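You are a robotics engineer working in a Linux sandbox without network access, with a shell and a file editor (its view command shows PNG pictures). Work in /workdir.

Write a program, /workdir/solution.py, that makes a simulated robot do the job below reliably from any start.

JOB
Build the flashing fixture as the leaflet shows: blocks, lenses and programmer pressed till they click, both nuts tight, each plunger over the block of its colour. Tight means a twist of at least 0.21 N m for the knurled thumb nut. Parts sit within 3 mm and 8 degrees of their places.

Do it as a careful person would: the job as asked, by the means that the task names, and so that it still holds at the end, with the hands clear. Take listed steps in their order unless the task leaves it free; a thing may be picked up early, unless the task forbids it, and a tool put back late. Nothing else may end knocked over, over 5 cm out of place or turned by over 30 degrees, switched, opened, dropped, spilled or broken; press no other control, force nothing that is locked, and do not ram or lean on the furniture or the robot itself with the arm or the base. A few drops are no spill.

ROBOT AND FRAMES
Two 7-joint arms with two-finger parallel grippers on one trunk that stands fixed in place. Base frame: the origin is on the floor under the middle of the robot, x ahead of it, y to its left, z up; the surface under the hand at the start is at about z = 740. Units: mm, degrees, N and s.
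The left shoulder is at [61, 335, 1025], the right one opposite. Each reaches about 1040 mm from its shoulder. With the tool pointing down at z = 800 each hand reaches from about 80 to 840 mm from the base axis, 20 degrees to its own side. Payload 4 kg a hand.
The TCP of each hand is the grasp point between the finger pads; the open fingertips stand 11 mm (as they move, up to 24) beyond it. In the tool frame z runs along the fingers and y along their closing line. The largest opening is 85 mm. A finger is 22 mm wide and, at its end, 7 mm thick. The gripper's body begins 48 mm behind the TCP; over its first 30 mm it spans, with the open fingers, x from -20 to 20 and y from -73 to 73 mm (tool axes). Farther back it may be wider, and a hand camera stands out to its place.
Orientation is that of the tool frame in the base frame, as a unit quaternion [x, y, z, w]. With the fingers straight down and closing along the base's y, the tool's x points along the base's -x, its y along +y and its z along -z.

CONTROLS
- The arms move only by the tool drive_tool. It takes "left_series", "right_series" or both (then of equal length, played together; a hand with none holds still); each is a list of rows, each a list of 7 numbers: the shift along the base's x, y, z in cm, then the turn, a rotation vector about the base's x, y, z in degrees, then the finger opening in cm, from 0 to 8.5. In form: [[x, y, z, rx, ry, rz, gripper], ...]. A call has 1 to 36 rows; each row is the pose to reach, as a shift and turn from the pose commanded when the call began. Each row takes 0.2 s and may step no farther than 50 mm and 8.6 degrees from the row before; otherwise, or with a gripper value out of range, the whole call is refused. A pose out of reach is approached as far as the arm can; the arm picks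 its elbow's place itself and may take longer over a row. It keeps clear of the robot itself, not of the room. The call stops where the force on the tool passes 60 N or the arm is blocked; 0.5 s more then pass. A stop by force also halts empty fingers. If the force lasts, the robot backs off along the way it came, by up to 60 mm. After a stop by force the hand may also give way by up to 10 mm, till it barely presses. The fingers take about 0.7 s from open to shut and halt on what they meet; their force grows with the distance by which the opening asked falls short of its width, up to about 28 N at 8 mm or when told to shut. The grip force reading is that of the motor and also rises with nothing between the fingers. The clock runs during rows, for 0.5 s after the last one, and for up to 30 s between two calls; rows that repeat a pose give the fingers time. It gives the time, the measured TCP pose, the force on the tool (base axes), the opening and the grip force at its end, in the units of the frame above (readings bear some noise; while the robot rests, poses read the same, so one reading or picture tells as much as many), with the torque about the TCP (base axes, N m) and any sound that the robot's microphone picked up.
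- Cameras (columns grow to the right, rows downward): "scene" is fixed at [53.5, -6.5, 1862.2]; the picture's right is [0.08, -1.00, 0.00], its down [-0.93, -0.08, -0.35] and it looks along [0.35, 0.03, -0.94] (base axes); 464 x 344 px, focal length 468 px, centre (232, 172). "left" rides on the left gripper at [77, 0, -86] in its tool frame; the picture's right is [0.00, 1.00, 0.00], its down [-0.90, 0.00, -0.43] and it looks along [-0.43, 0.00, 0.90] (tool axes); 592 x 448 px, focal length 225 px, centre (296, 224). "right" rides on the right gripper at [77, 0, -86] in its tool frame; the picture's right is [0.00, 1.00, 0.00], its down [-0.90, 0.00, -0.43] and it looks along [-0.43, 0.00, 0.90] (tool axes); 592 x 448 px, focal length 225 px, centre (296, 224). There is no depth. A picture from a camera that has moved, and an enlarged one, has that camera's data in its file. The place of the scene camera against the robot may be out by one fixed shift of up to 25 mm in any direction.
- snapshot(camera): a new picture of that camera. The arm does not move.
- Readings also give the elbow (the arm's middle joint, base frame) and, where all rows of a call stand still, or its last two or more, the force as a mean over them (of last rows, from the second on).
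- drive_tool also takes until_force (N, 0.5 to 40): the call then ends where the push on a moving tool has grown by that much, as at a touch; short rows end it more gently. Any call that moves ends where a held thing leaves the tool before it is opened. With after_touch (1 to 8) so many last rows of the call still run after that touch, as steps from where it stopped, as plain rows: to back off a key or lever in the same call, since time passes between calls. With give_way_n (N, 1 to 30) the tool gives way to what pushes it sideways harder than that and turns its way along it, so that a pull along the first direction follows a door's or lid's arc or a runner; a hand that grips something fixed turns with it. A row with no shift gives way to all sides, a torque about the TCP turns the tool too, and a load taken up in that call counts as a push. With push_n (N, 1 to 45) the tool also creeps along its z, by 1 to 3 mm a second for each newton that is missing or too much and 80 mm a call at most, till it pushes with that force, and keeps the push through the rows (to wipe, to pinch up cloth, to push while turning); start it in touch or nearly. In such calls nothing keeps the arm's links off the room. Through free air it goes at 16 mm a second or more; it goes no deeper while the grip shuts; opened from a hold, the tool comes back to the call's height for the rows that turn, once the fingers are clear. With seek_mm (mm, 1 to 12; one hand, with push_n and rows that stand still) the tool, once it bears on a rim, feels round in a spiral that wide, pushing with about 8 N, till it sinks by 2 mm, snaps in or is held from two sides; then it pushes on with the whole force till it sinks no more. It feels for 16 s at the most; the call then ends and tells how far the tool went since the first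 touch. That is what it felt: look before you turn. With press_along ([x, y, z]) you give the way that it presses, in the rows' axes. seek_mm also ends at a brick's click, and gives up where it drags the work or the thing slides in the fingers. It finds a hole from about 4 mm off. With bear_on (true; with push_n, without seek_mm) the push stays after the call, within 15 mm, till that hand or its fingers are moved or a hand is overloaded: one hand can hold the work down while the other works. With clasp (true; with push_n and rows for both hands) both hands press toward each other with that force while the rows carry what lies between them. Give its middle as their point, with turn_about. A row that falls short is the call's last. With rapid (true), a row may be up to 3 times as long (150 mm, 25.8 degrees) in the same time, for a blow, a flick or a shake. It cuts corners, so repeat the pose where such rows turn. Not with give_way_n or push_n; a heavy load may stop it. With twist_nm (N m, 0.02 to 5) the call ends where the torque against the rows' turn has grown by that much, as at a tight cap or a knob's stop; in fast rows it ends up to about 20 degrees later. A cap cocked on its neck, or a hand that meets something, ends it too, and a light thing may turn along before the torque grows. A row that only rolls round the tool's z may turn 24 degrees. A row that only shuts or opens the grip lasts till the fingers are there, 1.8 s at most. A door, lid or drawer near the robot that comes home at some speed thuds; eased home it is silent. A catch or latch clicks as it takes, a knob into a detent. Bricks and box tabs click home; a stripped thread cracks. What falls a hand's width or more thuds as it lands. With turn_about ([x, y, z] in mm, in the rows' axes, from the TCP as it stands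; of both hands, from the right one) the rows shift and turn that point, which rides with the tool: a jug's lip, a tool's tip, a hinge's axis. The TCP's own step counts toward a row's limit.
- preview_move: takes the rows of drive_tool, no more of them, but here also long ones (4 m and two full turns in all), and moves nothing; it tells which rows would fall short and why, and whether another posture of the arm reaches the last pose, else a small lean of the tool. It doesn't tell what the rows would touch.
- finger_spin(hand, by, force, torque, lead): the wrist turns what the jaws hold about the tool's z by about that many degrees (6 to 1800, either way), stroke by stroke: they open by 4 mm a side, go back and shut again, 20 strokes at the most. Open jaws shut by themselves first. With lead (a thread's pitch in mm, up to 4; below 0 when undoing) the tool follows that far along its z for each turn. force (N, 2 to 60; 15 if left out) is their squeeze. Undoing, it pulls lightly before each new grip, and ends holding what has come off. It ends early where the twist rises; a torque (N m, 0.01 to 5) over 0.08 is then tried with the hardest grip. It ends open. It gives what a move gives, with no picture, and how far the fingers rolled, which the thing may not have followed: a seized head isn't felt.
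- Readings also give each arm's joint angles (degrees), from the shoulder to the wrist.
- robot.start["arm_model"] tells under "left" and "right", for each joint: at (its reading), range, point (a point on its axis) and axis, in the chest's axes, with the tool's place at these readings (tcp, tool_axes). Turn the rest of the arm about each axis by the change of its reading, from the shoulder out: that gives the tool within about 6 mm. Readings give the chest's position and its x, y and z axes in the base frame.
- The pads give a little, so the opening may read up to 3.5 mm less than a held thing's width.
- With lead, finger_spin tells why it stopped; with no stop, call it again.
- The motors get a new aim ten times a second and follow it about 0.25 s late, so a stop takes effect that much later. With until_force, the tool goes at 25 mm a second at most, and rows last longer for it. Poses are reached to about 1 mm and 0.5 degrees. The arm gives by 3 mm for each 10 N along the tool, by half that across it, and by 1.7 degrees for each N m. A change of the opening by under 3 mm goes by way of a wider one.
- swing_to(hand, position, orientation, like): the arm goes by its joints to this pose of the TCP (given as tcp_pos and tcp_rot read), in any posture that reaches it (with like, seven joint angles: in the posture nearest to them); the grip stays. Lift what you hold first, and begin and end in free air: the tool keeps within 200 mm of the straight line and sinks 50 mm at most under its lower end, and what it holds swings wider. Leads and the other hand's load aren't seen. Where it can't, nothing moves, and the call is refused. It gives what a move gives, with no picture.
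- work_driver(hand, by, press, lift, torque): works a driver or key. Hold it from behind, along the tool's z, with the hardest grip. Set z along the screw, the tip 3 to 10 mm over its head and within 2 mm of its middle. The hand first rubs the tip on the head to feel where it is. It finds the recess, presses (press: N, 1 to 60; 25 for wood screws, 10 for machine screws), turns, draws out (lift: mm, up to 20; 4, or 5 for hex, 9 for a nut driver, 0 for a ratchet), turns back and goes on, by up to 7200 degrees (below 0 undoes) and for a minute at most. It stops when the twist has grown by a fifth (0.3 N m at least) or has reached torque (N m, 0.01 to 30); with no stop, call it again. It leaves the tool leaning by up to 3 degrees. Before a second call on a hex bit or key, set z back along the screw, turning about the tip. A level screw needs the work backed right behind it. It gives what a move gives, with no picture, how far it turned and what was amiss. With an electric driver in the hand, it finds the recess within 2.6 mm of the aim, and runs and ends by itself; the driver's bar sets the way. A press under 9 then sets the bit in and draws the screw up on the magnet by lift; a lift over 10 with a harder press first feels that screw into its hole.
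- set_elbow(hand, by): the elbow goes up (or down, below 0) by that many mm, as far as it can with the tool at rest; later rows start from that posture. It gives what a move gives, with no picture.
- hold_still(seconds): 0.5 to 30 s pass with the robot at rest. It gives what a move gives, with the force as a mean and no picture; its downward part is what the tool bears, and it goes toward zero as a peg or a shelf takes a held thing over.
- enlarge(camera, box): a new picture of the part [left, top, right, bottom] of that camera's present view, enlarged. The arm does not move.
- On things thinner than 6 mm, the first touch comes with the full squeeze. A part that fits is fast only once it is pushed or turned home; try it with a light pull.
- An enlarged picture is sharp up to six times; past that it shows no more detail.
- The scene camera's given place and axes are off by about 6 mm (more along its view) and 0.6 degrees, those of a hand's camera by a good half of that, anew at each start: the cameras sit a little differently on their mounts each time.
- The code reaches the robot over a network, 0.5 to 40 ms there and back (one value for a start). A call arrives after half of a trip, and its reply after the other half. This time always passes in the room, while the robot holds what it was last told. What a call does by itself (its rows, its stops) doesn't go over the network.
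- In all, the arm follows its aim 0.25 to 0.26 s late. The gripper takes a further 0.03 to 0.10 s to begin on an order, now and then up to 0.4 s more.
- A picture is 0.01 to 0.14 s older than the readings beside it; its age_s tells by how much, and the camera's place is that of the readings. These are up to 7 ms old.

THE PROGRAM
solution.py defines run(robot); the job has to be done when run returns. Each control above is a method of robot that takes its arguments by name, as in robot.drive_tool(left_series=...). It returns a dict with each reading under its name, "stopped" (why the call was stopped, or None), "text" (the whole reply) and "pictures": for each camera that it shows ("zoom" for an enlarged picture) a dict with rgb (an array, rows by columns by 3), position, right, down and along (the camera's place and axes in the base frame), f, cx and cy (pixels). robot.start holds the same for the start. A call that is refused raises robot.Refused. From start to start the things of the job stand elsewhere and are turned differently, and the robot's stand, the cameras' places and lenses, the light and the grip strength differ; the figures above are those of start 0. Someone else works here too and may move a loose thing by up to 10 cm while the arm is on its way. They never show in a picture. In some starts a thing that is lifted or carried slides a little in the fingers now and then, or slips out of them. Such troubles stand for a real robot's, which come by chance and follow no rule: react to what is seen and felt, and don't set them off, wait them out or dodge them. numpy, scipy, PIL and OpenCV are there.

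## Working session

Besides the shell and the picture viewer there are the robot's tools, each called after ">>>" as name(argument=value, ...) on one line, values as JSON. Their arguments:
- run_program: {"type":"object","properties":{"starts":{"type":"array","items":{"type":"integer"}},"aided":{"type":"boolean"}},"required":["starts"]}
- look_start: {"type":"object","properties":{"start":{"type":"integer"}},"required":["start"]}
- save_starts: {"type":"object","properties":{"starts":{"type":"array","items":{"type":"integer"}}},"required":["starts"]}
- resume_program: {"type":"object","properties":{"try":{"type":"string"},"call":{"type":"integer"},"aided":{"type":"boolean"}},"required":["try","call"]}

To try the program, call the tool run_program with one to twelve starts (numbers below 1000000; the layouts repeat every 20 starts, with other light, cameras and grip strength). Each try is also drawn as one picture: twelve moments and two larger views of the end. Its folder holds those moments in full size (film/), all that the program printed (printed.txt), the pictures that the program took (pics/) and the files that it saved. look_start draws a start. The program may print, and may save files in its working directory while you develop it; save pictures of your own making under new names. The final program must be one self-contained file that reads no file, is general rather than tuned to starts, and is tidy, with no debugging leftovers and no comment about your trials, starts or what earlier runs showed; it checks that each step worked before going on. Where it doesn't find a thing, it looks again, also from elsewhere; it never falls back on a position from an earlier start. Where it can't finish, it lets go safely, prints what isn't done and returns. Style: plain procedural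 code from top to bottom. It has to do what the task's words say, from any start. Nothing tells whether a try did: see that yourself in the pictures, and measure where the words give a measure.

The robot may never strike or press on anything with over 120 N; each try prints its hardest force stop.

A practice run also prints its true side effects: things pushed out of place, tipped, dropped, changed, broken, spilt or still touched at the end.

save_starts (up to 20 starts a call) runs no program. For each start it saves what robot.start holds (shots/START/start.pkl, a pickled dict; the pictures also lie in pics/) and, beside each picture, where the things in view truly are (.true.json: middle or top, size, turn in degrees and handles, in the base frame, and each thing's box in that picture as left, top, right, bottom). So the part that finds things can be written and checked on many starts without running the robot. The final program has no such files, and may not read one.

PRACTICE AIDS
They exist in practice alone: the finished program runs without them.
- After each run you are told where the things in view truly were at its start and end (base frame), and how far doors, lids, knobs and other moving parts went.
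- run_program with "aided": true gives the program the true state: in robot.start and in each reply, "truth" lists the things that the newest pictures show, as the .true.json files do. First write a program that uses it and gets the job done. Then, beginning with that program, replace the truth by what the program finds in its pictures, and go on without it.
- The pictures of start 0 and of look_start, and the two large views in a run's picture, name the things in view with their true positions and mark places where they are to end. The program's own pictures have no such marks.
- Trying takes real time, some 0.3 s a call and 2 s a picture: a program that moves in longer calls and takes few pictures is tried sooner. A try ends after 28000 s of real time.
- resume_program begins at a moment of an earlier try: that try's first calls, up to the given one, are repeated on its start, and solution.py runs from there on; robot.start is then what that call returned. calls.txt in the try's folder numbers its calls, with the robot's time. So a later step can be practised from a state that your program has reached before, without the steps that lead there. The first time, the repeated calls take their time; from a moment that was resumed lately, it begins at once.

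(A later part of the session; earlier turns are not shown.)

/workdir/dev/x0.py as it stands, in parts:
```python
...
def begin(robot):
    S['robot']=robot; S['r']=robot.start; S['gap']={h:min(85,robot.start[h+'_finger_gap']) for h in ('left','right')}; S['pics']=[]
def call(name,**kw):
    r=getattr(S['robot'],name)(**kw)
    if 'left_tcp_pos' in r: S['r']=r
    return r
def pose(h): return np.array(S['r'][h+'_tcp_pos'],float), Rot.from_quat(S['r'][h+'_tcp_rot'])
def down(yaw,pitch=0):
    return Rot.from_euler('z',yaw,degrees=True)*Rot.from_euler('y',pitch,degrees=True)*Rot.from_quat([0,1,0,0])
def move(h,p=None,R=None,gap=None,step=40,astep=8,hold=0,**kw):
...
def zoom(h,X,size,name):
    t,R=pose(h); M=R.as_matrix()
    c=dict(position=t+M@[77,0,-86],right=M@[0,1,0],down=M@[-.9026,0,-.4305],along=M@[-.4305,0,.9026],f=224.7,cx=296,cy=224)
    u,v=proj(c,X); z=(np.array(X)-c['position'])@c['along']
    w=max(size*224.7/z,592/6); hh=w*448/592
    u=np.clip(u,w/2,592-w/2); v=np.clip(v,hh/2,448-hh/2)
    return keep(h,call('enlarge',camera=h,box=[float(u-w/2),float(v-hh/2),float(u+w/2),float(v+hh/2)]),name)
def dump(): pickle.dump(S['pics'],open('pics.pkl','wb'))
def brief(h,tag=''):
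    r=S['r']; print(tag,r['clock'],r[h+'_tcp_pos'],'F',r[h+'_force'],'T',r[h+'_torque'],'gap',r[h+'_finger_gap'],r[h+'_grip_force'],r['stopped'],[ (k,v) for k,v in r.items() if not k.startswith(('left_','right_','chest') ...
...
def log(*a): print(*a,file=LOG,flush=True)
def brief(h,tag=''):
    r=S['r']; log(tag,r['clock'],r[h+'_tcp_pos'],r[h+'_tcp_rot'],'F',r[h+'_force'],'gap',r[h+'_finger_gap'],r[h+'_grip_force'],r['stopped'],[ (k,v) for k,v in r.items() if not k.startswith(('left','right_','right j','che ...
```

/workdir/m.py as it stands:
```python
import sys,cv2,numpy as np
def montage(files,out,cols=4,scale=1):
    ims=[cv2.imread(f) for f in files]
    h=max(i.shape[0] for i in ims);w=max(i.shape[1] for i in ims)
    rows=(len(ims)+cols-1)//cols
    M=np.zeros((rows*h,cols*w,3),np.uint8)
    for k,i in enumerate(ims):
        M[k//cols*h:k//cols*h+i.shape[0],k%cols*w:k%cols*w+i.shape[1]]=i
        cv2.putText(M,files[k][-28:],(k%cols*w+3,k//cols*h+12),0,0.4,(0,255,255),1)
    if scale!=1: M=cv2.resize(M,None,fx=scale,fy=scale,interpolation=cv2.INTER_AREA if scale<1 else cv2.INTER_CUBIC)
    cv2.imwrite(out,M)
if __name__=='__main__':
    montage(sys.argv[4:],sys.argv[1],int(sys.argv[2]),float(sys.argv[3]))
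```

View /workdir/a.png

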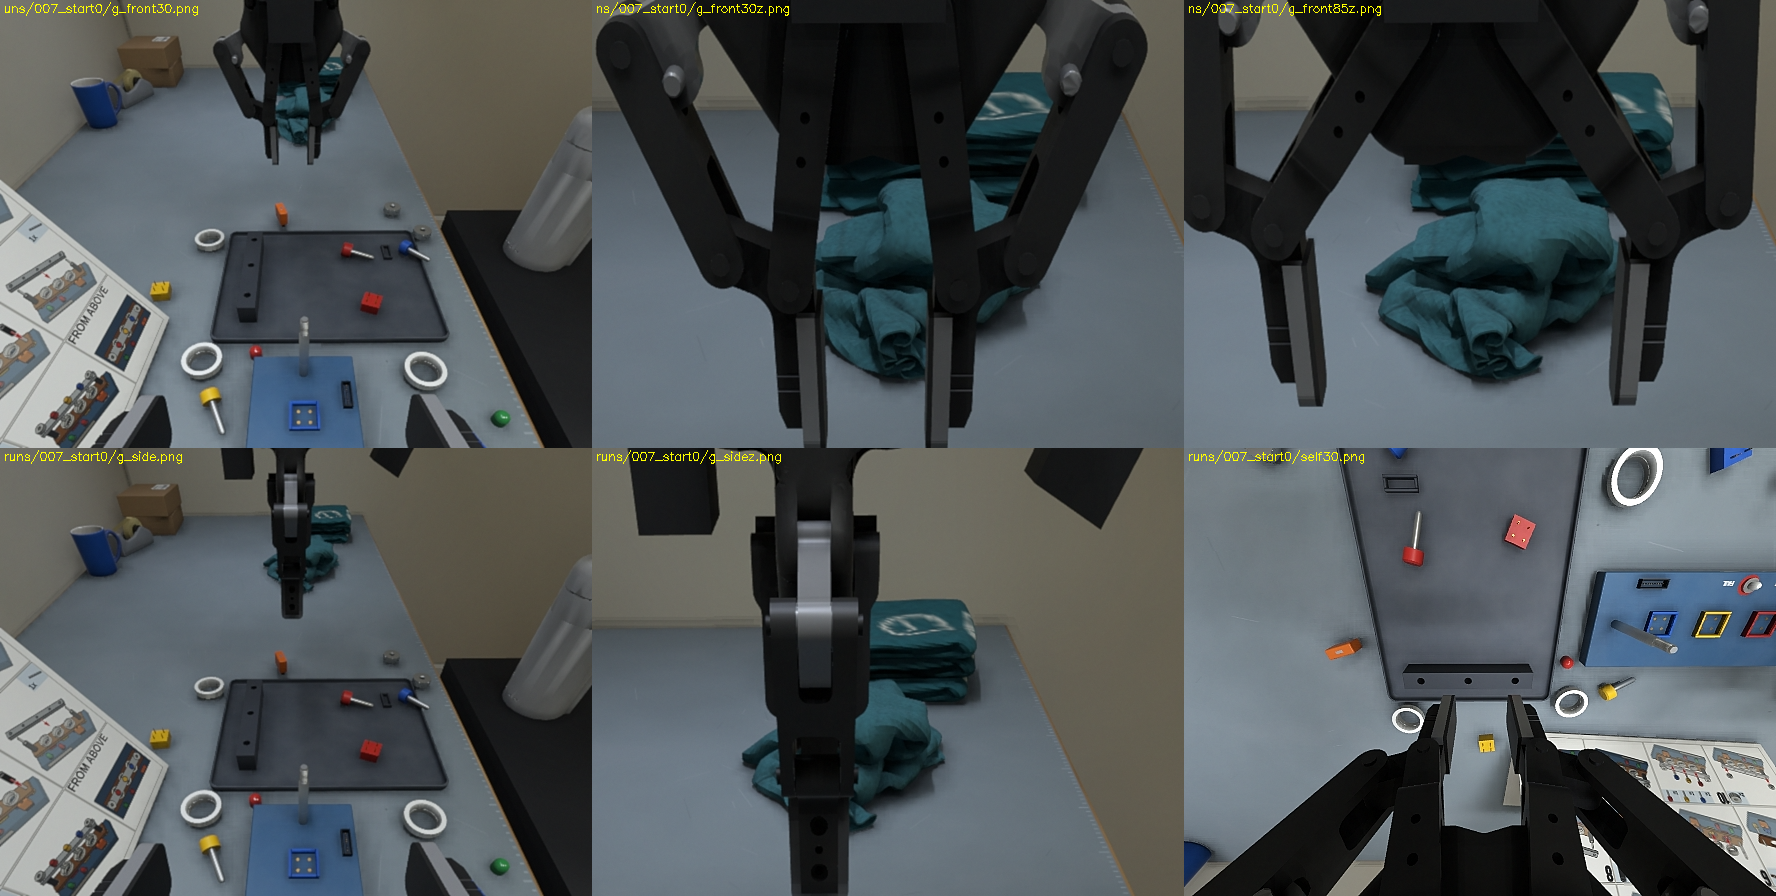

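```bash
cd /workdir; grep touch85 runs/007_start0/log.txt | cut -c150-
python3 - <<'E'
import pickle,numpy as np
np.set_printoptions(precision=1,suppress=True)
P={p['name']:p for p in pickle.load(open('runs/007_start0/pics.pkl','rb'))}
def back(p,q,y):
    d=p['along']+p['right']*(q[0]-p['cx'])/p['f']+p['down']*(q[1]-p['cy'])/p['f']
    return p['position']+d*(y-p['position'][1])/d[1]-[450,-250,950]
for q in [(45,86),(120,86),(432,25),(510,80),(160,70),(287,70),(172,260),(275,260),(200,440),(256,440)]: print(q,back(P['g_sidez'],q,-250))
for q in [(4,45),(110,280),(180,305),(188,425),(210,445),(232,440),(335,440),(380,420),(405,300),(435,288),(555,45)]: print(q,back(P['g_front30z'],q,-240))
E
cat dev/x0.py > solution.py; cat >> solution.py <<'E'
def run(robot):
    begin(robot)
    h='right'
    rng=np.random.default_rng(0)
    r=call('swing_to',hand=h,position=[450,-300,900],orientation=[0,1,0,0])
    c=np.array([450,-300,900.])
    for sz in [30]*5+[5]*8+[1]*8+[0]*3+[.4]*8:
        d=rng.normal(size=3)*sz; d=np.clip(d,-28,28); c=c+d
        r=call('drive_tool',right_series=[[*(d/10),0,0,0,8.5]]); p,R=pose(h)
        e=p-c; call('hold_still',seconds=.5)
        log(d,e,pose(h)[0]-c,(R*down(0).inv()).as_rotvec(degrees=True))
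    for k in range(5):
        move(h,[450,-300,900],down(0)); c=pose(h)[0]
        r=call('drive_tool',right_series=[[0,0,-.2*i,0,0,0,8.5] for i in range(1,11)]); log('down',pose(h)[0]-c)
    def look(h,X,cam,sz,name,roll=0):
        X=np.array(X,float); cam=np.array(cam,float); a=(X-cam)/np.linalg.norm(X-cam)
        r=np.cross(a,[0,0,1]); r/=np.linalg.norm(r); d=np.cross(a,r)
        if roll: r,d=-r,-d
        C=Rot.from_matrix(np.array([r,d,a]).T)*Rot.from_euler('x',-12,degrees=True)
        R=C*Rot.from_matrix(np.array([[0,1,0],[-.9026,0,-.4305],[-.4305,0,.9026]]))
        p=cam-R.apply([77,0,-86])
        try: call('swing_to',hand=h,position=list(p),orientation=list(R.as_quat()))
        except Exception as e: log(name,e); return
        call('hold_still',seconds=.5); brief(h,name); zoom(h,X,sz,name)
    move('left',[450,400,1050],down(0))
    look(h,[474,-425,755],[500,-640,900],70,'o_prog')
    look(h,[510,-260,755],[480,-520,930],120,'o_rack')
    look(h,[344,-207,755],[400,-450,900],50,'o_block')
    look(h,[440,-90,800],[400,-350,930],170,'o_post')
    look(h,[297,-96,750],[350,-350,880],70,'o_ring')
    look(h,[225,-25,750],[330,-250,880],70,'o_lens')
    look(h,[270,-456,750],[500,-556,880],50,'o_nut')
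    call('swing_to',hand=h,position=[450,-500,1050],orientation=[0,1,0,0])
    h='left'
    look(h,[440,150,845],[400,420,950],70,'o_postl')
    look(h,[398,105,768],[330,330,900],50,'o_seat')
    look(h,[300,350,760],[300,600,900],120,'o_plate')
    call('swing_to',hand=h,position=[450,300,1000],orientation=[0,1,0,0])
    move(h,[290+77,352,900],down(0)); call('hold_still',seconds=.5); zoom(h,[310,352,764],130,'o_ends')
    move(h,[405+77,352,950],down(0)); call('hold_still',seconds=.5); zoom(h,[405,352,764],400,'o_plates')
    dump()
E
```

```text
anged by as much as was asked; the commanded pose now lies on the row's line, as far along as the tool got [('stopped in row 15 (right hand)', "the force on the tool changed by as much as was asked; the commanded pose now lies on the row's line, as far along as the tool got")]
(45, 86) [61.2  0.  78.1]
(120, 86) [37.6  0.  78.1]
(432, 25) [-58.2   0.   91.7]
(510, 80) [-84.6   0.   79.1]
(160, 70) [24.8  0.  81.8]
(287, 70) [-14.7   0.   81.7]
(172, 260) [24.   0.  31.6]
(275, 260) [-12.5   0.   31.5]
(200, 440) [ 16.2   0.  -30.7]
(256, 440) [ -6.7   0.  -30.7]
(4, 45) [70.8 10.  69.3]
(110, 280) [51.5 10.  19.7]
(180, 305) [33.  10.  13.6]
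(188, 425) [ 33.1  10.  -18.3]
(210, 445) [ 26.9  10.  -24.1]
(232, 440) [ 20.2  10.  -22.6]
(335, 440) [-10.7  10.  -22.7]
(380, 420) [-23.9  10.  -17. ]
(405, 300) [-29.1  10.   14.6]
(435, 288) [-37.1  10.   17.5]
(555, 45) [-61.3  10.   68.9]
```

>>> run_program(starts=[0])

```text
start 0: the program ran to its end; ended at 133 s after 110 calls; force stops 0; side effects: none; picture: runs/008_start0/film.png
truly, at the start (base frame, mm): blue fixture base middle [440.0, 30.0, 798.0], turned -90.0 degrees; brown nest plate middle [405.0, 387.0, 760.0], turned 0.0 degrees; silver bridge bar middle [405.0, 317.0, 761.0], turned 0.0 degrees; short brass bush middle [380.0, 495.0, 748.0], turned 174.0 degrees; long black sleeve middle [227.0, 119.0, 760.0], turned 140.0 degrees; short brass bush middle [292.0, 112.0, 748.0], turned 152.0 degrees; long black sleeve middle [289.0, 66.0, 760.0], turned 140.0 degrees; white nest ring middle [297.0, -96.0, 748.0], turned -105.0 degrees; red plunger middle [349.0, -319.0, 752.0], turned 75.0 degrees; white nest ring middle [562.0, -113.0, 748.0], turned 82.0 degrees; yellow plunger middle [537.0, -46.0, 748.0], turned 24.0 degrees; white nest ring middle [592.0, -360.0, 748.0], turned -139.0 degrees; blue plunger middle [260.0, -315.0, 756.0], turned 42.0 degrees; knurled thumb nut middle [232.0, -380.0, 747.0], turned -69.0 degrees; knurled thumb nut middle [270.0, -456.0, 747.0], turned -136.0 degrees; red probe block middle [344.0, -207.0, 756.0], turned 68.0 degrees
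truly, at the end (base frame, mm): blue fixture base middle [440.0, 30.0, 798.0], turned -90.0 degrees; brown nest plate middle [396.0, 552.0, 744.0], turned -14.0 degrees; silver bridge bar middle [328.0, 272.0, 764.0], turned -60.0 degrees; short brass bush middle [389.0, 593.0, 748.0], turned 139.0 degrees; long black sleeve middle [227.0, 119.0, 760.0], turned 140.0 degrees; short brass bush middle [292.0, 112.0, 748.0], turned 152.0 degrees; long black sleeve middle [289.0, 66.0, 760.0], turned 140.0 degrees; white nest ring middle [297.0, -96.0, 748.0], turned -105.0 degrees; red plunger middle [287.0, -269.0, 753.0], turned 40.0 degrees; white nest ring middle [562.0, -113.0, 748.0], turned 82.0 degrees; yellow plunger middle [537.0, -46.0, 748.0], turned 24.0 degrees; white nest ring middle [592.0, -360.0, 748.0], turned -139.0 degrees; blue plunger middle [260.0, -315.0, 756.0], turned 42.0 degrees; knurled thumb nut middle [232.0, -380.0, 747.0], turned -69.0 degrees; knurled thumb nut middle [270.0, -456.0, 747.0], turned -136.0 degrees; red probe block middle [344.0, -207.0, 756.0], turned 68.0 degrees
```

```bash
cd /workdir; d=$(ls -d runs/* | tail -1); cut -c1-110 $d/log.txt; python3 m.py a.png 4 0.8 $d/o_*.png
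```

```text
[ 3.77 -3.96 19.21] [0.03 0.06 0.69] [-0.17  0.26  0.09] [ 0.11  0.   -0.11]
[  3.15 -16.07  10.85] [-0.42  0.53 -0.16] [-0.52  0.23 -0.16] [ 0.23  0.   -0.11]
[ 28.    28.   -21.11] [-0.12 -0.37 -0.55] [-0.22 -0.07 -0.15] [-0.11  0.23 -0.11]
[-28.   -18.7    1.24] [-0.92  0.73  0.41] [-0.52  0.73  0.21] [ 0.23 -0.11 -0.11]
[-28.    -6.56 -28.  ] [-0.12 -0.6  -0.09] [ 0.28 -1.   -0.29] [0.11 0.   0.  ]
[-3.66 -2.72 -1.58] [ 0.64 -1.18  0.49] [ 0.44 -1.08  0.39] [ 0.11  0.   -0.11]
[ 2.06  5.21 -0.64] [ 0.18 -0.8  -0.36] [ 0.18 -0.9  -0.26] [ 0.    0.   -0.11]
[ 6.83 -3.33  1.76] [ 0.65 -0.37  0.08] [ 0.25 -0.07 -0.12] [ 0.    0.   -0.11]
[ 4.52  0.47 -3.72] [ 0.53 -0.04 -0.1 ] [ 0.53 -0.04  0.2 ] [ 0.    0.11 -0.11]
[-4.61 -2.29  1.1 ] [0.04 0.05 0.09] [ 0.14  0.05 -0.11] [ 0.11  0.   -0.11]
[-5.05 -1.05 -0.8 ] [ 0.19  0.19 -0.21] [ 0.09  0.29 -0.21] [ 0.11  0.   -0.11]
[2.7  1.07 1.78] [-0.01  0.52  0.31] [-0.11  0.52  0.21] [ 0.    0.   -0.11]
[-3.27 -0.65  3.92] [-0.04  0.47 -0.31] [ 0.06  0.27 -0.41] [ 0.11  0.   -0.11]
[ 1.49 -1.26  1.51] [-0.04 -0.07  0.38] [-0.04 -0.47  0.28] [ 0.11  0.   -0.11]
[1.35 0.78 0.26] [-0.08  0.55  0.22] [-0.18  0.35  0.12] [ 0.11  0.   -0.11]
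[-0.31  1.46  1.96] [ 0.23 -0.21  0.36] [ 0.13 -0.31  0.06] [ 0.11  0.   -0.11]
[1.8  1.32 0.36] [-0.27  0.07 -0.  ] [-0.27 -0.13 -0.  ] [ 0.11  0.   -0.11]
[-1.21 -0.    0.66] [-0.06 -0.22 -0.56] [-0.06 -0.22 -0.56] [ 0.11  0.   -0.11]
[-1.29  0.4   0.43] [0.03 0.28 0.11] [0.13 0.28 0.11] [ 0.11  0.   -0.11]
[ 0.7  -1.18 -0.66] [-0.57  0.27 -0.63] [-0.57  0.27 -0.43] [ 0.11  0.   -0.11]
[-0.44 -1.17  1.74] [0.07 0.64 0.33] [0.07 0.64 0.03] [ 0.11  0.   -0.11]
[-0.  0. -0.] [0.07 0.64 0.13] [0.07 0.64 0.13] [ 0.11  0.   -0.11]
[0. 0. 0.] [0.07 0.64 0.13] [0.07 0.64 0.13] [ 0.11  0.   -0.11]
[-0.  0.  0.] [0.07 0.64 0.13] [0.07 0.64 0.13] [ 0.11  0.   -0.11]
[ 0.4  -0.25  0.73] [-0.34 -0.12  0.31] [-0.24 -0.02  0.21] [ 0.11  0.   -0.11]
[-0.53 -0.26  0.37] [ 0.29  0.25 -0.17] [ 0.29  0.25 -0.17] [ 0.11  0.   -0.11]
[0.02 0.8  0.08] [ 0.17  0.15 -0.24] [ 0.17  0.15 -0.24] [ 0.11  0.   -0.11]
[-0.25 -0.15 -0.44] [0.43 0.2  0.19] [0.43 0.2  0.19] [ 0.11  0.   -0.11]
[-0.51  0.25  0.23] [-0.06  0.05  0.26] [-0.06  0.05  0.26] [ 0.11  0.   -0.11]
[ 0.52 -0.3   0.68] [-0.38 -0.65  0.48] [-0.38 -0.55  0.38] [ 0.11  0.   -0.11]
[-0.11  0.63 -0.17] [-0.47 -0.08  0.36] [-0.47 -0.18  0.36] [ 0.11  0.   -0.11]
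[-0.29  0.1   0.41] [-0.17 -0.28 -0.06] [-0.17 -0.28 -0.06] [ 0.11  0.   -0.11]
down [  0.6  -0.4 -20.5]
down [ -0.8   0.2 -19.5]
down [ -0.6  -0.2 -20.8]
down [ -0.5  -0.8 -19.7]
down [  0.    0.6 -20.5]
o_prog it found no way there; nothing moved
o_rack 95.7 [486.5, -466.2, 828.3] [0.613, 0.546, 0.427, -0.38] F [0.6, -0.1, -0.2] gap 85.2 0.0 None []
o_block 99.7 [386.7, -391.4, 801.2] [0.499, 0.628, 0.373, -0.466] F [0.1, 0.1, 0.3] gap 85.2 0.1 None []
o_post 103.4 [410.6, -283.8, 836.3] [0.595, 0.508, 0.473, -0.405] F [-0.2, 0.1, -0.6] gap 85.2 0.1 None []
o_ring 106.0 [337.0, -285.0, 785.3] [0.494, 0.606, 0.393, -0.484] F [0.3, -0.5, 0.2] gap 85.2 0.0 None []
o_lens 108.4 [302.7, -191.1, 784.0] [0.423, 0.665, 0.33, -0.519] F [-0.7, 0.3, 0.6] gap 85.2 0.1 None []
o_nut it found no way there; nothing moved
o_postl 116.0 [411.0, 345.8, 862.8] [0.569, -0.489, 0.501, 0.431] F [0.1, 0.2, 0.3] gap 85.1 0.1 None []
o_seat 119.6 [347.8, 271.3, 802.5] [0.639, -0.476, 0.485, 0.36] F [-0.2, 0.3, -0.4] gap 85.1 0.1 None []
o_plate 124.7 [299.9, 538.5, 802.5] [0.565, -0.563, 0.426, 0.427] F [0.0, -0.2, -0.1] gap 85.1 0.0 None []
```

View /workdir/a.png

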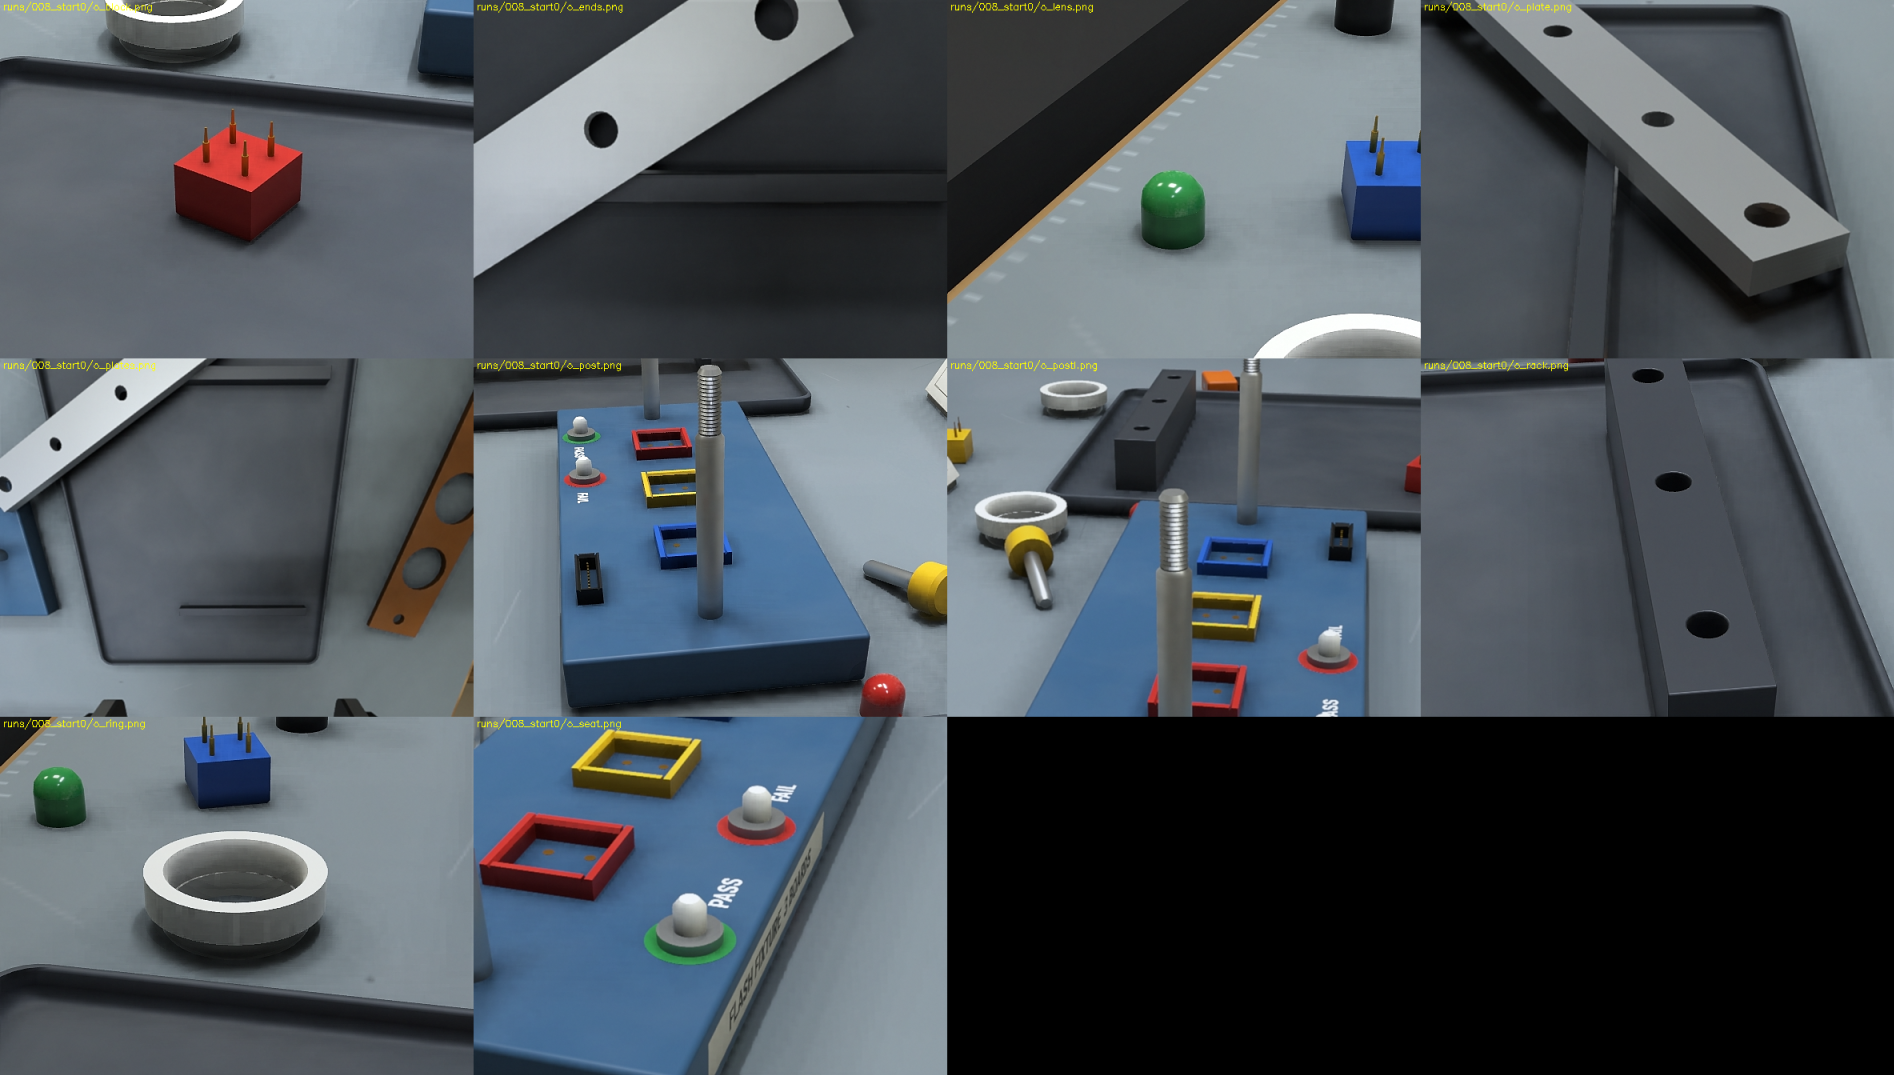

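```bash
cd /workdir
mkdir -p src; cat > src/a_geometry.py <<'E'
"""Builds the flashing fixture: finds each part with the hand cameras, fits it, and checks it.

Units are mm, degrees and N. A pose is a 4 x 4 matrix in the robot's base frame.
"""
import cv2
import numpy as np
from scipy.spatial.transform import Rotation

UP = np.array([0.0, 0.0, 1.0])


# ---------------------------------------------------------------- poses and solids

def shift(x=0.0, y=0.0, z=0.0):
    pose = np.eye(4)
    pose[:3, 3] = x, y, z
    return pose


def turn(x=0.0, y=0.0, z=0.0):
    """A pure rotation, given as a rotation vector in degrees."""
    pose = np.eye(4)
    pose[:3, :3] = cv2.Rodrigues(np.radians([x, y, z]))[0]
    return pose


def inverse(pose):
    result = np.eye(4)
    result[:3, :3] = pose[:3, :3].T
    result[:3, 3] = -pose[:3, :3].T @ pose[:3, 3]
    return result


def apply(pose, points):
    return np.asarray(points, float) @ pose[:3, :3].T + pose[:3, 3]


def nudged(pose, step):
    """The pose shifted by step[:3] and turned about its own origin by step[3:], in base axes."""
    result = turn(*step[3:]) @ pose
    result[:3, 3] = pose[:3, 3] + step[:3]
    return result


def between(start, end):
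    """The step for which nudged(start, step) is end."""
    spin = Rotation.from_matrix(end[:3, :3] @ start[:3, :3].T).as_rotvec(degrees=True)
    return np.concatenate([end[:3, 3] - start[:3, 3], spin])


def unit(vectors):
    vectors = np.asarray(vectors, float)
    return vectors / np.maximum(np.linalg.norm(vectors, axis=-1, keepdims=True), 1e-9)


def angle(a, b):
    return np.degrees(np.arccos(np.clip(unit(a) @ unit(b), -1, 1)))


def apart(a, b):
    """Horizontal distance between two poses."""
    return np.linalg.norm(a[:2, 3] - b[:2, 3])


def heading(vector):
    return np.degrees(np.arctan2(vector[1], vector[0]))


def box(length, width, low, high, x=0.0, y=0.0):
    """A solid is its middle, its half sizes, and whether it is round about z."""
    return [x, y, (low + high) / 2, length / 2, width / 2, (high - low) / 2, 0]


def rod(diameter, low, high, x=0.0, y=0.0):
    return [x, y, (low + high) / 2, diameter / 2, diameter / 2, (high - low) / 2, 1]


def distance_to(solids, points):
    """Distance of each point from the nearest solid; negative inside."""
    nearest = np.full(len(points), np.inf)
    for solid in solids:
        d = np.abs(points - solid[:3])
        if solid[6]:
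            d = np.column_stack([np.hypot(d[:, 0], d[:, 1]) - solid[3], d[:, 2] - solid[5]])
        else:
            d = d - solid[3:6]
        outside = np.maximum(d, 0)
        nearest = np.minimum(nearest, np.sqrt((outside * outside).sum(1)) + np.minimum(d.max(1), 0))
    return nearest


def hidden_by(solids, eye, points, margin=-0.2):
    """Whether the line from the eye to each point passes through a solid grown by margin."""
    rays = points - eye
    rays[np.abs(rays) < 1e-6] = 1e-6
    hidden = np.zeros(len(points), bool)
    for solid in solids:
        origin, half = eye - solid[:3], np.add(solid[3:6], margin)
        a, b = (-half - origin) / rays, (half - origin) / rays
        enter, leave = np.minimum(a, b).max(1), np.maximum(a, b).min(1)
        if solid[6]:
            square = (rays[:, :2] ** 2).sum(1)
            middle = -(rays[:, :2] @ origin[:2]) / square
            spread = middle ** 2 - (origin[:2] @ origin[:2] - half[0] ** 2) / square
            root = np.sqrt(np.maximum(spread, 0))
            enter, leave = np.maximum(enter, middle - root), np.minimum(leave, middle + root)
        hidden |= (enter < leave) & (enter < 1) & (leave > 0)
    return hidden


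def line(start, end, spacing):
    """Points along a line, each with its tangent, as rows of six."""
    start, end = np.asarray(start, float), np.asarray(end, float)
    count = max(2, round(np.linalg.norm(end - start) / spacing))
    points = start + np.outer((np.arange(count) + 0.5) / count, end - start)
    return np.hstack([points, np.tile(unit(end - start), (count, 1))])


def circle(diameter, z, x=0.0, y=0.0, spacing=1.5):
    a = np.linspace(0, 2 * np.pi, max(10, round(np.pi * diameter / spacing)), endpoint=False)
    cos, sin, r = np.cos(a), np.sin(a), diameter / 2
    return np.column_stack([x + r * cos, y + r * sin, z + 0 * a, -sin, cos, 0 * a])


def rectangle(length, width, z, x=0.0, y=0.0, spacing=1.5):
    corners = [(x + i * length / 2, y + j * width / 2, z) for i, j in ((-1, -1), (1, -1), (1, 1), (-1, 1))]
    return np.vstack([line(corners[k - 1], corners[k], spacing) for k in range(4)])


def creases(solid, spacing=1.5):
    """The edges of a solid, as points with tangents."""
    x, y, z, a, b, c, is_round = solid
    if is_round:
        return np.vstack([circle(2 * a, z + s * c, x, y, spacing) for s in (-1, 1)])
    uprights = [line((x + i * a, y + j * b, z - c), (x + i * a, y + j * b, z + c), spacing)
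                for i in (-1, 1) for j in (-1, 1)]
    return np.vstack([rectangle(2 * a, 2 * b, z + s * c, x, y, spacing) for s in (-1, 1)] + uprights)


def skin(solid, spacing):
    """Points all over the surface of a solid."""
    x, y, z, a, b, c, is_round = solid
    grid = [np.linspace(-half, half, 2 + int(2 * half / spacing)) for half in (a, b, c)]
    points = np.stack(np.meshgrid(*grid), -1).reshape(-1, 3)
    points = points[(np.abs(points) > np.array([a, b, c]) - 1e-6).any(1)]
    if is_round:
        points[:, :2] *= np.minimum(1, a / np.maximum(np.hypot(*points[:, :2].T), 1e-6))[:, None]
    return points + (x, y, z)
E
cat > src/c_vision.py <<'E'


# ---------------------------------------------------------------- fitting shapes to pictures

def project(picture, points):
    """Pixel coordinates of points in the base frame; a pixel's middle is at a whole number."""
    local = (np.asarray(points, float) - picture["eye"][:3, 3]) @ picture["eye"][:3, :3]
    return picture["centre"] + picture["f"] * local[..., :2] / np.maximum(local[..., 2:], 1.0)


def on_level(picture, pixels, z):
    """The points at height z that these pixels show."""
    flat = (np.asarray(pixels, float) - picture["centre"]) / picture["f"]
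    rays = flat @ picture["eye"][:3, :2].T + picture["eye"][:3, 2]
    return picture["eye"][:3, 3] + rays * (z - picture["eye"][2, 3]) / np.minimum(rays[..., 2:], -0.05)


def sample(image, pixels):
    pixels = np.asarray(pixels, np.float32)
    return cv2.remap(image, pixels[..., 0], pixels[..., 1], cv2.INTER_LINEAR, borderMode=cv2.BORDER_REPLICATE)


def scale_at(picture, point):
    """Pixels to a millimetre at a point."""
    return picture["f"] / max((point - picture["eye"][:3, 3]) @ picture["eye"][:3, 2], 1.0)


def in_view(picture, points, ignore=None, border=3):
    """Whether each point lies in the picture and clear of the things that stand in its way."""
    pixels = project(picture, points)
    size = np.array(picture["image"].shape[1::-1])
    seen = ((pixels > border) & (pixels < size - 1 - border)).all(1)
    for name, solids, pose in picture["screens"]:
        if name != ignore and seen.any():
            back = inverse(pose)
            seen[seen] = ~hidden_by(solids, apply(back, picture["eye"][:3, 3]), apply(back, points[seen]), 0.7)
    return seen


def outline(shape, eye):
    """The edges of a shape that show from the eye, all in the shape's own frame."""
    edges = [shape["edges"]]
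    for x, y, z, r, _, half, _ in shape["barrels"]:
        away = np.hypot(eye[0] - x, eye[1] - y)
        for side in (-1, 1) if away > 1.5 * r else ():
            a = np.arctan2(eye[1] - y, eye[0] - x) + side * np.arccos(r / away)
            foot = np.array([x + r * np.cos(a), y + r * np.sin(a), z])
            edges.append(line(foot - half * UP, foot + half * UP, 1.5))
    if "dome" in shape:
        r, z = shape["dome"]
        sight = eye - z * UP
        near = r / np.linalg.norm(sight)
        across = unit(np.cross(sight, (0.6, 0.8, 0.0)))
        axes = np.array([across, np.cross(unit(sight), across), unit(sight)])
        rim = circle(2 * r * np.sqrt(1 - near ** 2), r * near, spacing=1.0)
        rim = np.hstack([rim[:, :3] @ axes + z * UP, rim[:, 3:] @ axes])
        edges.append(rim[rim[:, 2] > z])
    edges = np.vstack(edges)
    return edges[~hidden_by(shape["solids"], eye, edges[:, :3])]


def drawn(shape, pose, picture):
    """Where a shape's edges should show: their points, pixels and normals, and the share in view."""
    edges = outline(shape, apply(inverse(pose), picture["eye"][:3, 3]))
    points = apply(pose, edges[:, :3])
    pixels = project(picture, points)
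    along = project(picture, points + 0.1 * edges[:, 3:] @ pose[:3, :3].T) - pixels
    useful = np.linalg.norm(along, axis=1) > 0.025 * scale_at(picture, pose[:3, 3])
    keep = useful & in_view(picture, points, shape["name"])
    return points[keep], pixels[keep], unit(along[keep])[:, ::-1] * (1, -1), keep.sum() / max(useful.sum(), 1)


def edge_offsets(picture, pixels, normals, reach):
    """How far along each normal the likeliest edge lies, within reach pixels, and its contrast."""
    steps = np.arange(-np.ceil(reach) - 1.5, np.ceil(reach) + 1.6, 0.5)
    profile = sample(picture["image"], pixels[:, None] + steps[:, None] * normals[:, None])
    slope = np.linalg.norm(profile[:, 4:] - profile[:, :-4], axis=2)
    steps = steps[3:-3]
    left, middle, right = slope[:, :-2], slope[:, 1:-1], slope[:, 2:]
    peaks = (middle >= left) & (middle >= right)
    best = np.argmax(peaks * np.sqrt(middle) * np.exp(-(steps / reach) ** 2), axis=1)
    left, middle, right, peaks = (a[np.arange(len(best)), best] for a in (left, middle, right, peaks))
    fine = 0.25 * (right - left) / np.maximum(2 * middle - left - right, 1e-3)
    return steps[best] + np.clip(fine, -0.25, 0.25), middle * peaks


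def pull_on(picture, points, normals):
    """Pixels that each point moves along its normal for a millimetre along the base's axes."""
    axes = picture["eye"][:3, :3]
    local = (points - picture["eye"][:3, 3]) @ axes
    inward = -(normals * local[:, :2]).sum(1) / local[:, 2]
    return picture["f"] / local[:, 2:] * np.column_stack([normals, inward]) @ axes.T


def fit(shape, guess, pictures, slack, reaches=(2.5, 1.5, 0.8, 0.5), axes=np.eye(3)):
    """Moves a shape onto the edges in the pictures.

    slack is how far the guess may be out along and about the given axes; reaches are the
    distances in mm within which edges are looked for, round by round.
    """
    frame = np.kron(np.eye(2), axes)
    stiffness = frame @ np.diag(1 / np.square(slack)) @ frame.T
    pose = guess
    for reach in reaches:
        rows, offsets, weights, limits = [], [], [], []
        for picture in pictures:
            points, pixels, normals, _ = drawn(shape, pose, picture)
            if len(points) < 8:
                continue
            limit = max(1.5, reach * scale_at(picture, pose[:3, 3]))
            offset, contrast = edge_offsets(picture, pixels, normals, limit)
            pull = pull_on(picture, points, normals)
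            rows.append(np.hstack([pull, np.radians(np.cross(points - pose[:3, 3], pull))]))
            offsets.append(offset)
            weights.append(np.clip((contrast - picture["grain"]) / 20, 0, 1))
            limits.append(np.full(len(points), limit))
        if not rows:
            break
        rows, offsets, weights, limits = map(np.concatenate, (rows, offsets, weights, limits))
        step, so_far = np.zeros(6), between(guess, pose)
        for share in (0.8, 0.5, 0.3, 0.3):
            trust = weights / (1 + ((offsets - rows @ step) / (share * limits)) ** 2) ** 2
            weighted = rows.T * trust / 4
            step = np.linalg.solve(weighted @ rows + stiffness, weighted @ offsets - stiffness @ so_far)
        pose = nudged(pose, step)
    return pose


def support(shape, pose, picture):
    """The share of a shape's edges that the picture bears out, and the share that is in view."""
    _, pixels, normals, share = drawn(shape, pose, picture)
    if len(pixels) < 8:
        return 0.0, 0.0
    limit = max(1.0, 0.45 * scale_at(picture, pose[:3, 3]))
    offset, contrast = edge_offsets(picture, pixels, normals, limit)
    strength = np.clip((contrast - picture["grain"]) / 12, 0, 1)
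    return float(np.mean(strength * (np.abs(offset) < limit))), share
E
cat > dev/meas.py <<'E'
import pickle,sys
exec(open('src/a_geometry.py').read()); exec(open('src/c_vision.py').read())
np.set_printoptions(precision=2,suppress=True,linewidth=200)
from scipy.optimize import least_squares
P={}
for d in ('005','008','007'):
    for p in pickle.load(open(f'runs/{d}_start0/pics.pkl','rb')): P[p['name']]=p
for p in pickle.load(open(f'runs/006_start0/pics.pkl','rb'))[1:]: P[p['name']]=p
def pic(n):
    p=P[n]; e=np.eye(4); e[:3,:3]=Rotation.from_matrix(np.array([p['right'],p['down'],p['along']]).T).as_matrix(); e[:3,3]=p['position']
    if p['hand']=='left': e=e@shift(4.587,-1.288,4.172)@turn(0.309,-0.371,0.174)
    return dict(eye=e,f=p['f'],centre=np.array([p['cx'],p['cy']])-.5,image=cv2.GaussianBlur(p['rgb'].astype(np.float32),(0,0),.8),screens=[],grain=3,rgb=p['rgb'],name=n)
def ortho(n,c,z,half,ppm=10):
    p=pic(n); g=np.arange(-half,half,1/ppm); X=np.stack(np.broadcast_arrays(c[0]+g[:,None],c[1]+g[None],z),-1)
    return sample(p['rgb'],project(p,X))
def overlay(p,sh,pose):
    im=p['rgb'][:,:,::-1].copy()
    for u in drawn(sh,pose,p)[1]: cv2.circle(im,tuple((u*16).astype(int)),12,(255,0,255),-1,cv2.LINE_AA,4)
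    return im
def measure(names,mk,d0,guess,free_each=True,reaches=(3,2,1.2,.8,.5,.4),pix=None):
    ps=[pic(n) for n in names]; d=np.array(d0,float); poses=[guess.copy() for _ in ps]
    def sh(d):
        s=mk(*d); return dict(name='x',**s)
    for k,p in enumerate(ps):
        if free_each:
            pts,px,nr,_=drawn(sh(d),poses[k],p); best=None
            G=cv2.GaussianBlur(p['image'],(0,0),2); gx=cv2.Sobel(G,-1,1,0); gy=cv2.Sobel(G,-1,0,1)
            sc=scale_at(p,guess[:3,3]); o=np.arange(-14*sc,14*sc,2.); o=np.stack(np.meshgrid(o,o),-1).reshape(-1,1,2); q=px[None,::2]+o
            s=np.minimum(np.linalg.norm(sample(gx,q)*nr[::2,:1]+sample(gy,q)*nr[::2,1:],axis=2),40).mean(1); o=o[s.argmax(),0]
            poses[k][:3,3]=on_level(p,project(p,guess[:3,3])+o,guess[2,3])
    for reach in reaches:
        obs=[]
        for p,T in zip(ps,poses):
            pts,px,nr,_=drawn(sh(d),T,p); lim=max(1.5,reach*scale_at(p,T[:3,3])); off,con=edge_offsets(p,px,nr,lim)
            obs.append((off,np.clip((con-3)/20,0,1),lim,pts,nr))
        rows=[];R=[];W=[];L=[]
        for k,(p,T,(off,w,lim,pts,nr)) in enumerate(zip(ps,poses,obs)):
            pull=pull_on(p,pts,nr); J=np.zeros((len(pts),len(d)+3*len(ps)))
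            from scipy.spatial import cKDTree
            for j in range(len(d)):
                e=d.copy(); e[j]+=.01; q=apply(T,outline(sh(e),apply(inverse(T),p['eye'][:3,3]))[:,:3]); dist,i=cKDTree(q).query(pts)
                J[:,j]=np.where(dist<.05,((q[i]-pts)*pull).sum(1)/.01,0)
            kk=k if free_each else 0
            J[:,len(d)+3*kk:len(d)+3*kk+2]=pull[:,:2]; J[:,len(d)+3*kk+2]=np.radians(np.cross(pts-T[:3,3],pull))[:,2]
            rows.append(J);R.append(off);W.append(w);L.append(np.full(len(w),lim))
        J,R,W,L=map(np.concatenate,(rows,R,W,L)); s=np.zeros(J.shape[1])
        for share in (.8,.5,.3,.3):
            t=W/(1+((R-J@s)/(share*L))**2)**2; s=np.linalg.solve((J.T*t)@J+np.eye(len(s))*2,(J.T*t)@R)
        d+=s[:len(d)]
        for k in range(len(ps)):
            x=s[len(d)+3*(k if free_each else 0):][:3]; poses[k]=nudged(poses[k],np.array([x[0],x[1],0,0,0,x[2]]))
    print(names,dict(zip(mk.__code__.co_varnames,d.round(2).tolist())),[T[:2,3] for T in poses][:2],[round(support(sh(d),T,p)[0],2) for p,T in zip(ps,poses)])
    return [overlay(p,sh(d),T) for p,T in zip(ps,poses)]
def mont(ims,out='a.png',cols=4,scale=.8):
    h=max(i.shape[0] for i in ims);w=max(i.shape[1] for i in ims); rows=-(-len(ims)//cols); M=np.zeros((rows*h,cols*w,3),np.uint8)
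    for k,i in enumerate(ims): M[k//cols*h:k//cols*h+i.shape[0],k%cols*w:k%cols*w+i.shape[1]]=i
    cv2.imwrite(out,cv2.resize(M,None,fx=scale,fy=scale,interpolation=cv2.INTER_AREA))
def S(solids,extra=[],barrels=None,cre=None,**k):
    return dict(solids=solids,edges=np.vstack([creases(s) for s in (solids if cre is None else cre)]+extra),barrels=[s for s in solids if s[6]] if barrels is None else barrels,**k)
E
cat > dev/m1.py <<'E'
exec(open('dev/meas.py').read())
ims=[]
ims+=measure(['blue_top','blue_obl'],lambda w,h,pp:S([box(w,w,0,h)],[circle(2.4,h,i*pp,j*pp) for i in(-1,1) for j in(-1,1)]),[24,15,6],shift(275,-7,740)@turn(z=114))[1:]
ims+=measure(['o_block'],lambda w,h:S([box(w,w,0,h)]),[24,15],shift(344,-207,744)@turn(z=68))
ims+=measure(['bush_top','bush_obl'],lambda D,h,d:S([rod(D,0,h)],[circle(d,h)]),[22,16,12.4],shift(292,112,740))[1:]
ims+=measure(['sleeve_top','sleeve_obl'],lambda D,h,d:S([rod(D,0,h)],[circle(d,h)]),[20,40,12.4],shift(289,66,740))[1:]
ims+=measure(['nut_top','nut_obl'],lambda D,h,d:S([rod(D,0,h)],[circle(d,h)]),[30,12,10],shift(270,-456,740))[1:]
ims+=measure(['ring_top','ring_obl','o_ring'],lambda D,h,d,h1,D1:S([rod(D,h1,h),rod(D1,0,h1)],[circle(d,h)]),[48,16,38,7,40],shift(297,-96,740))[2:]
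ims+=measure(['green_top','green_obl','o_lens'],lambda D,h:S([rod(D,0,h)],[circle(D,0)],cre=[],dome=(D/2,h)),[16,11],shift(226,-34,740))[2:]
ims+=measure(['prog_top','prog_obl'],lambda L,W,h0,h1,a,b:S([box(L,W,h0,h1)],[rectangle(a,b,h1)]),[36,14,8,30,9,4],shift(474,-425,740)@turn(z=-74))[1:]
def base(h,post,sx,sy,g,r,hx,hy,hl,hw,hh,so,sh,ring,col,ch):
    sol=[box(280,116,0,h)]+[rod(10,h,94,s*post) for s in(-1,1)]+[rod(8,94,116,s*post) for s in(-1,1)]
    ex=[circle(3,h,c+i*6,j*6) for c in(-62,0,62) for i in(-1,1) for j in(-1,1)]
    ex+=[rectangle(so,so,h+sh,c) for c in(-62,0,62)]+[rectangle(hl,hw,h+hh,hx,hy)]
    ex+=[circle(ring,h,x,sy) for x in(g,r)]+[circle(col,h+ch,x,sy) for x in(g,r)]
    return S(sol,ex)
ims+=measure(['cal_left_0','cal_left_1','cal_left_2','lensseat_top','lensseat_obl','hdr_top','hdr_obl','sock_top','sock_obl','o_postl','o_seat'],base,[20,112,0,-44,-86,-28,88,-45,31,10.5,8,31,6,22,16,2.5],shift(440.2,30.8,740)@turn(z=-90),False,(4,3,3,2,1.2,.8,.5,.4))[3:]
mont(ims,scale=.7)
E
python3 dev/m1.py
```

```text
['blue_top', 'blue_obl'] {'w': 23.71, 'h': 14.22, 'pp': 5.84} [array([275.76,  -5.73]), array([274.51,  -6.22])] [0.86, 0.92]
['o_block'] {'w': 24.01, 'h': 15.63} [array([ 344.44, -206.49])] [0.84]
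['bush_top', 'bush_obl'] {'D': 21.64, 'h': 15.68, 'd': 12.21} [array([292.42, 114.  ]), array([290.89, 114.04])] [1.0, 0.94]
['sleeve_top', 'sleeve_obl'] {'D': 19.54, 'h': 39.39, 'd': 12.27} [array([289.83,  67.75]), array([287.82,  67.27])] [0.83, 0.99]
['nut_top', 'nut_obl'] {'D': 30.53, 'h': 10.3, 'd': 10.55} [array([ 269.2 , -455.34]), array([ 271.92, -455.19])] [1.0, 0.98]
['ring_top', 'ring_obl', 'o_ring'] {'D': 46.22, 'h': 19.35, 'd': 36.27, 'h1': 10.55, 'D1': 33.64} [array([297.09, -94.78]), array([293.77, -95.  ])] [1.0, 1.0, 0.91]
['green_top', 'green_obl', 'o_lens'] {'D': 15.55, 'h': 8.69} [array([228.08, -36.28]), array([225.84, -36.58])] [0.97, 0.95, 1.0]
['prog_top', 'prog_obl'] {'L': 35.88, 'W': 13.85, 'h0': 6.5, 'h1': 26.98, 'a': 9.03, 'b': 3.36} [array([ 472.82, -424.84]), array([ 473.58, -424.68])] [0.9, 0.79]
['cal_left_0', 'cal_left_1', 'cal_left_2', 'lensseat_top', 'lensseat_obl', 'hdr_top', 'hdr_obl', 'sock_top', 'sock_obl', 'o_postl', 'o_seat'] {'h': 19.13, 'post': 115.24, 'sx': 0.0, 'sy': -44.1, 'g': -88.32, 'r': -26.05, 'hx': 85.7, 'hy': -45.95, 'hl': 28.49, 'hw': 8.45, 'hh': 7.45, 'so': 30.63, 'sh': 6.34, 'ring': 17.18, 'col': 15.99, 'ch': 3.83} [array([440.49,  31.2 ]), array([440.49,  31.2 ])] [0.54, 0.69, 0.56, 0.87, 0.71, 0.95, 0.73, 0.77, 0.99, 0.26, 0.21]
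```

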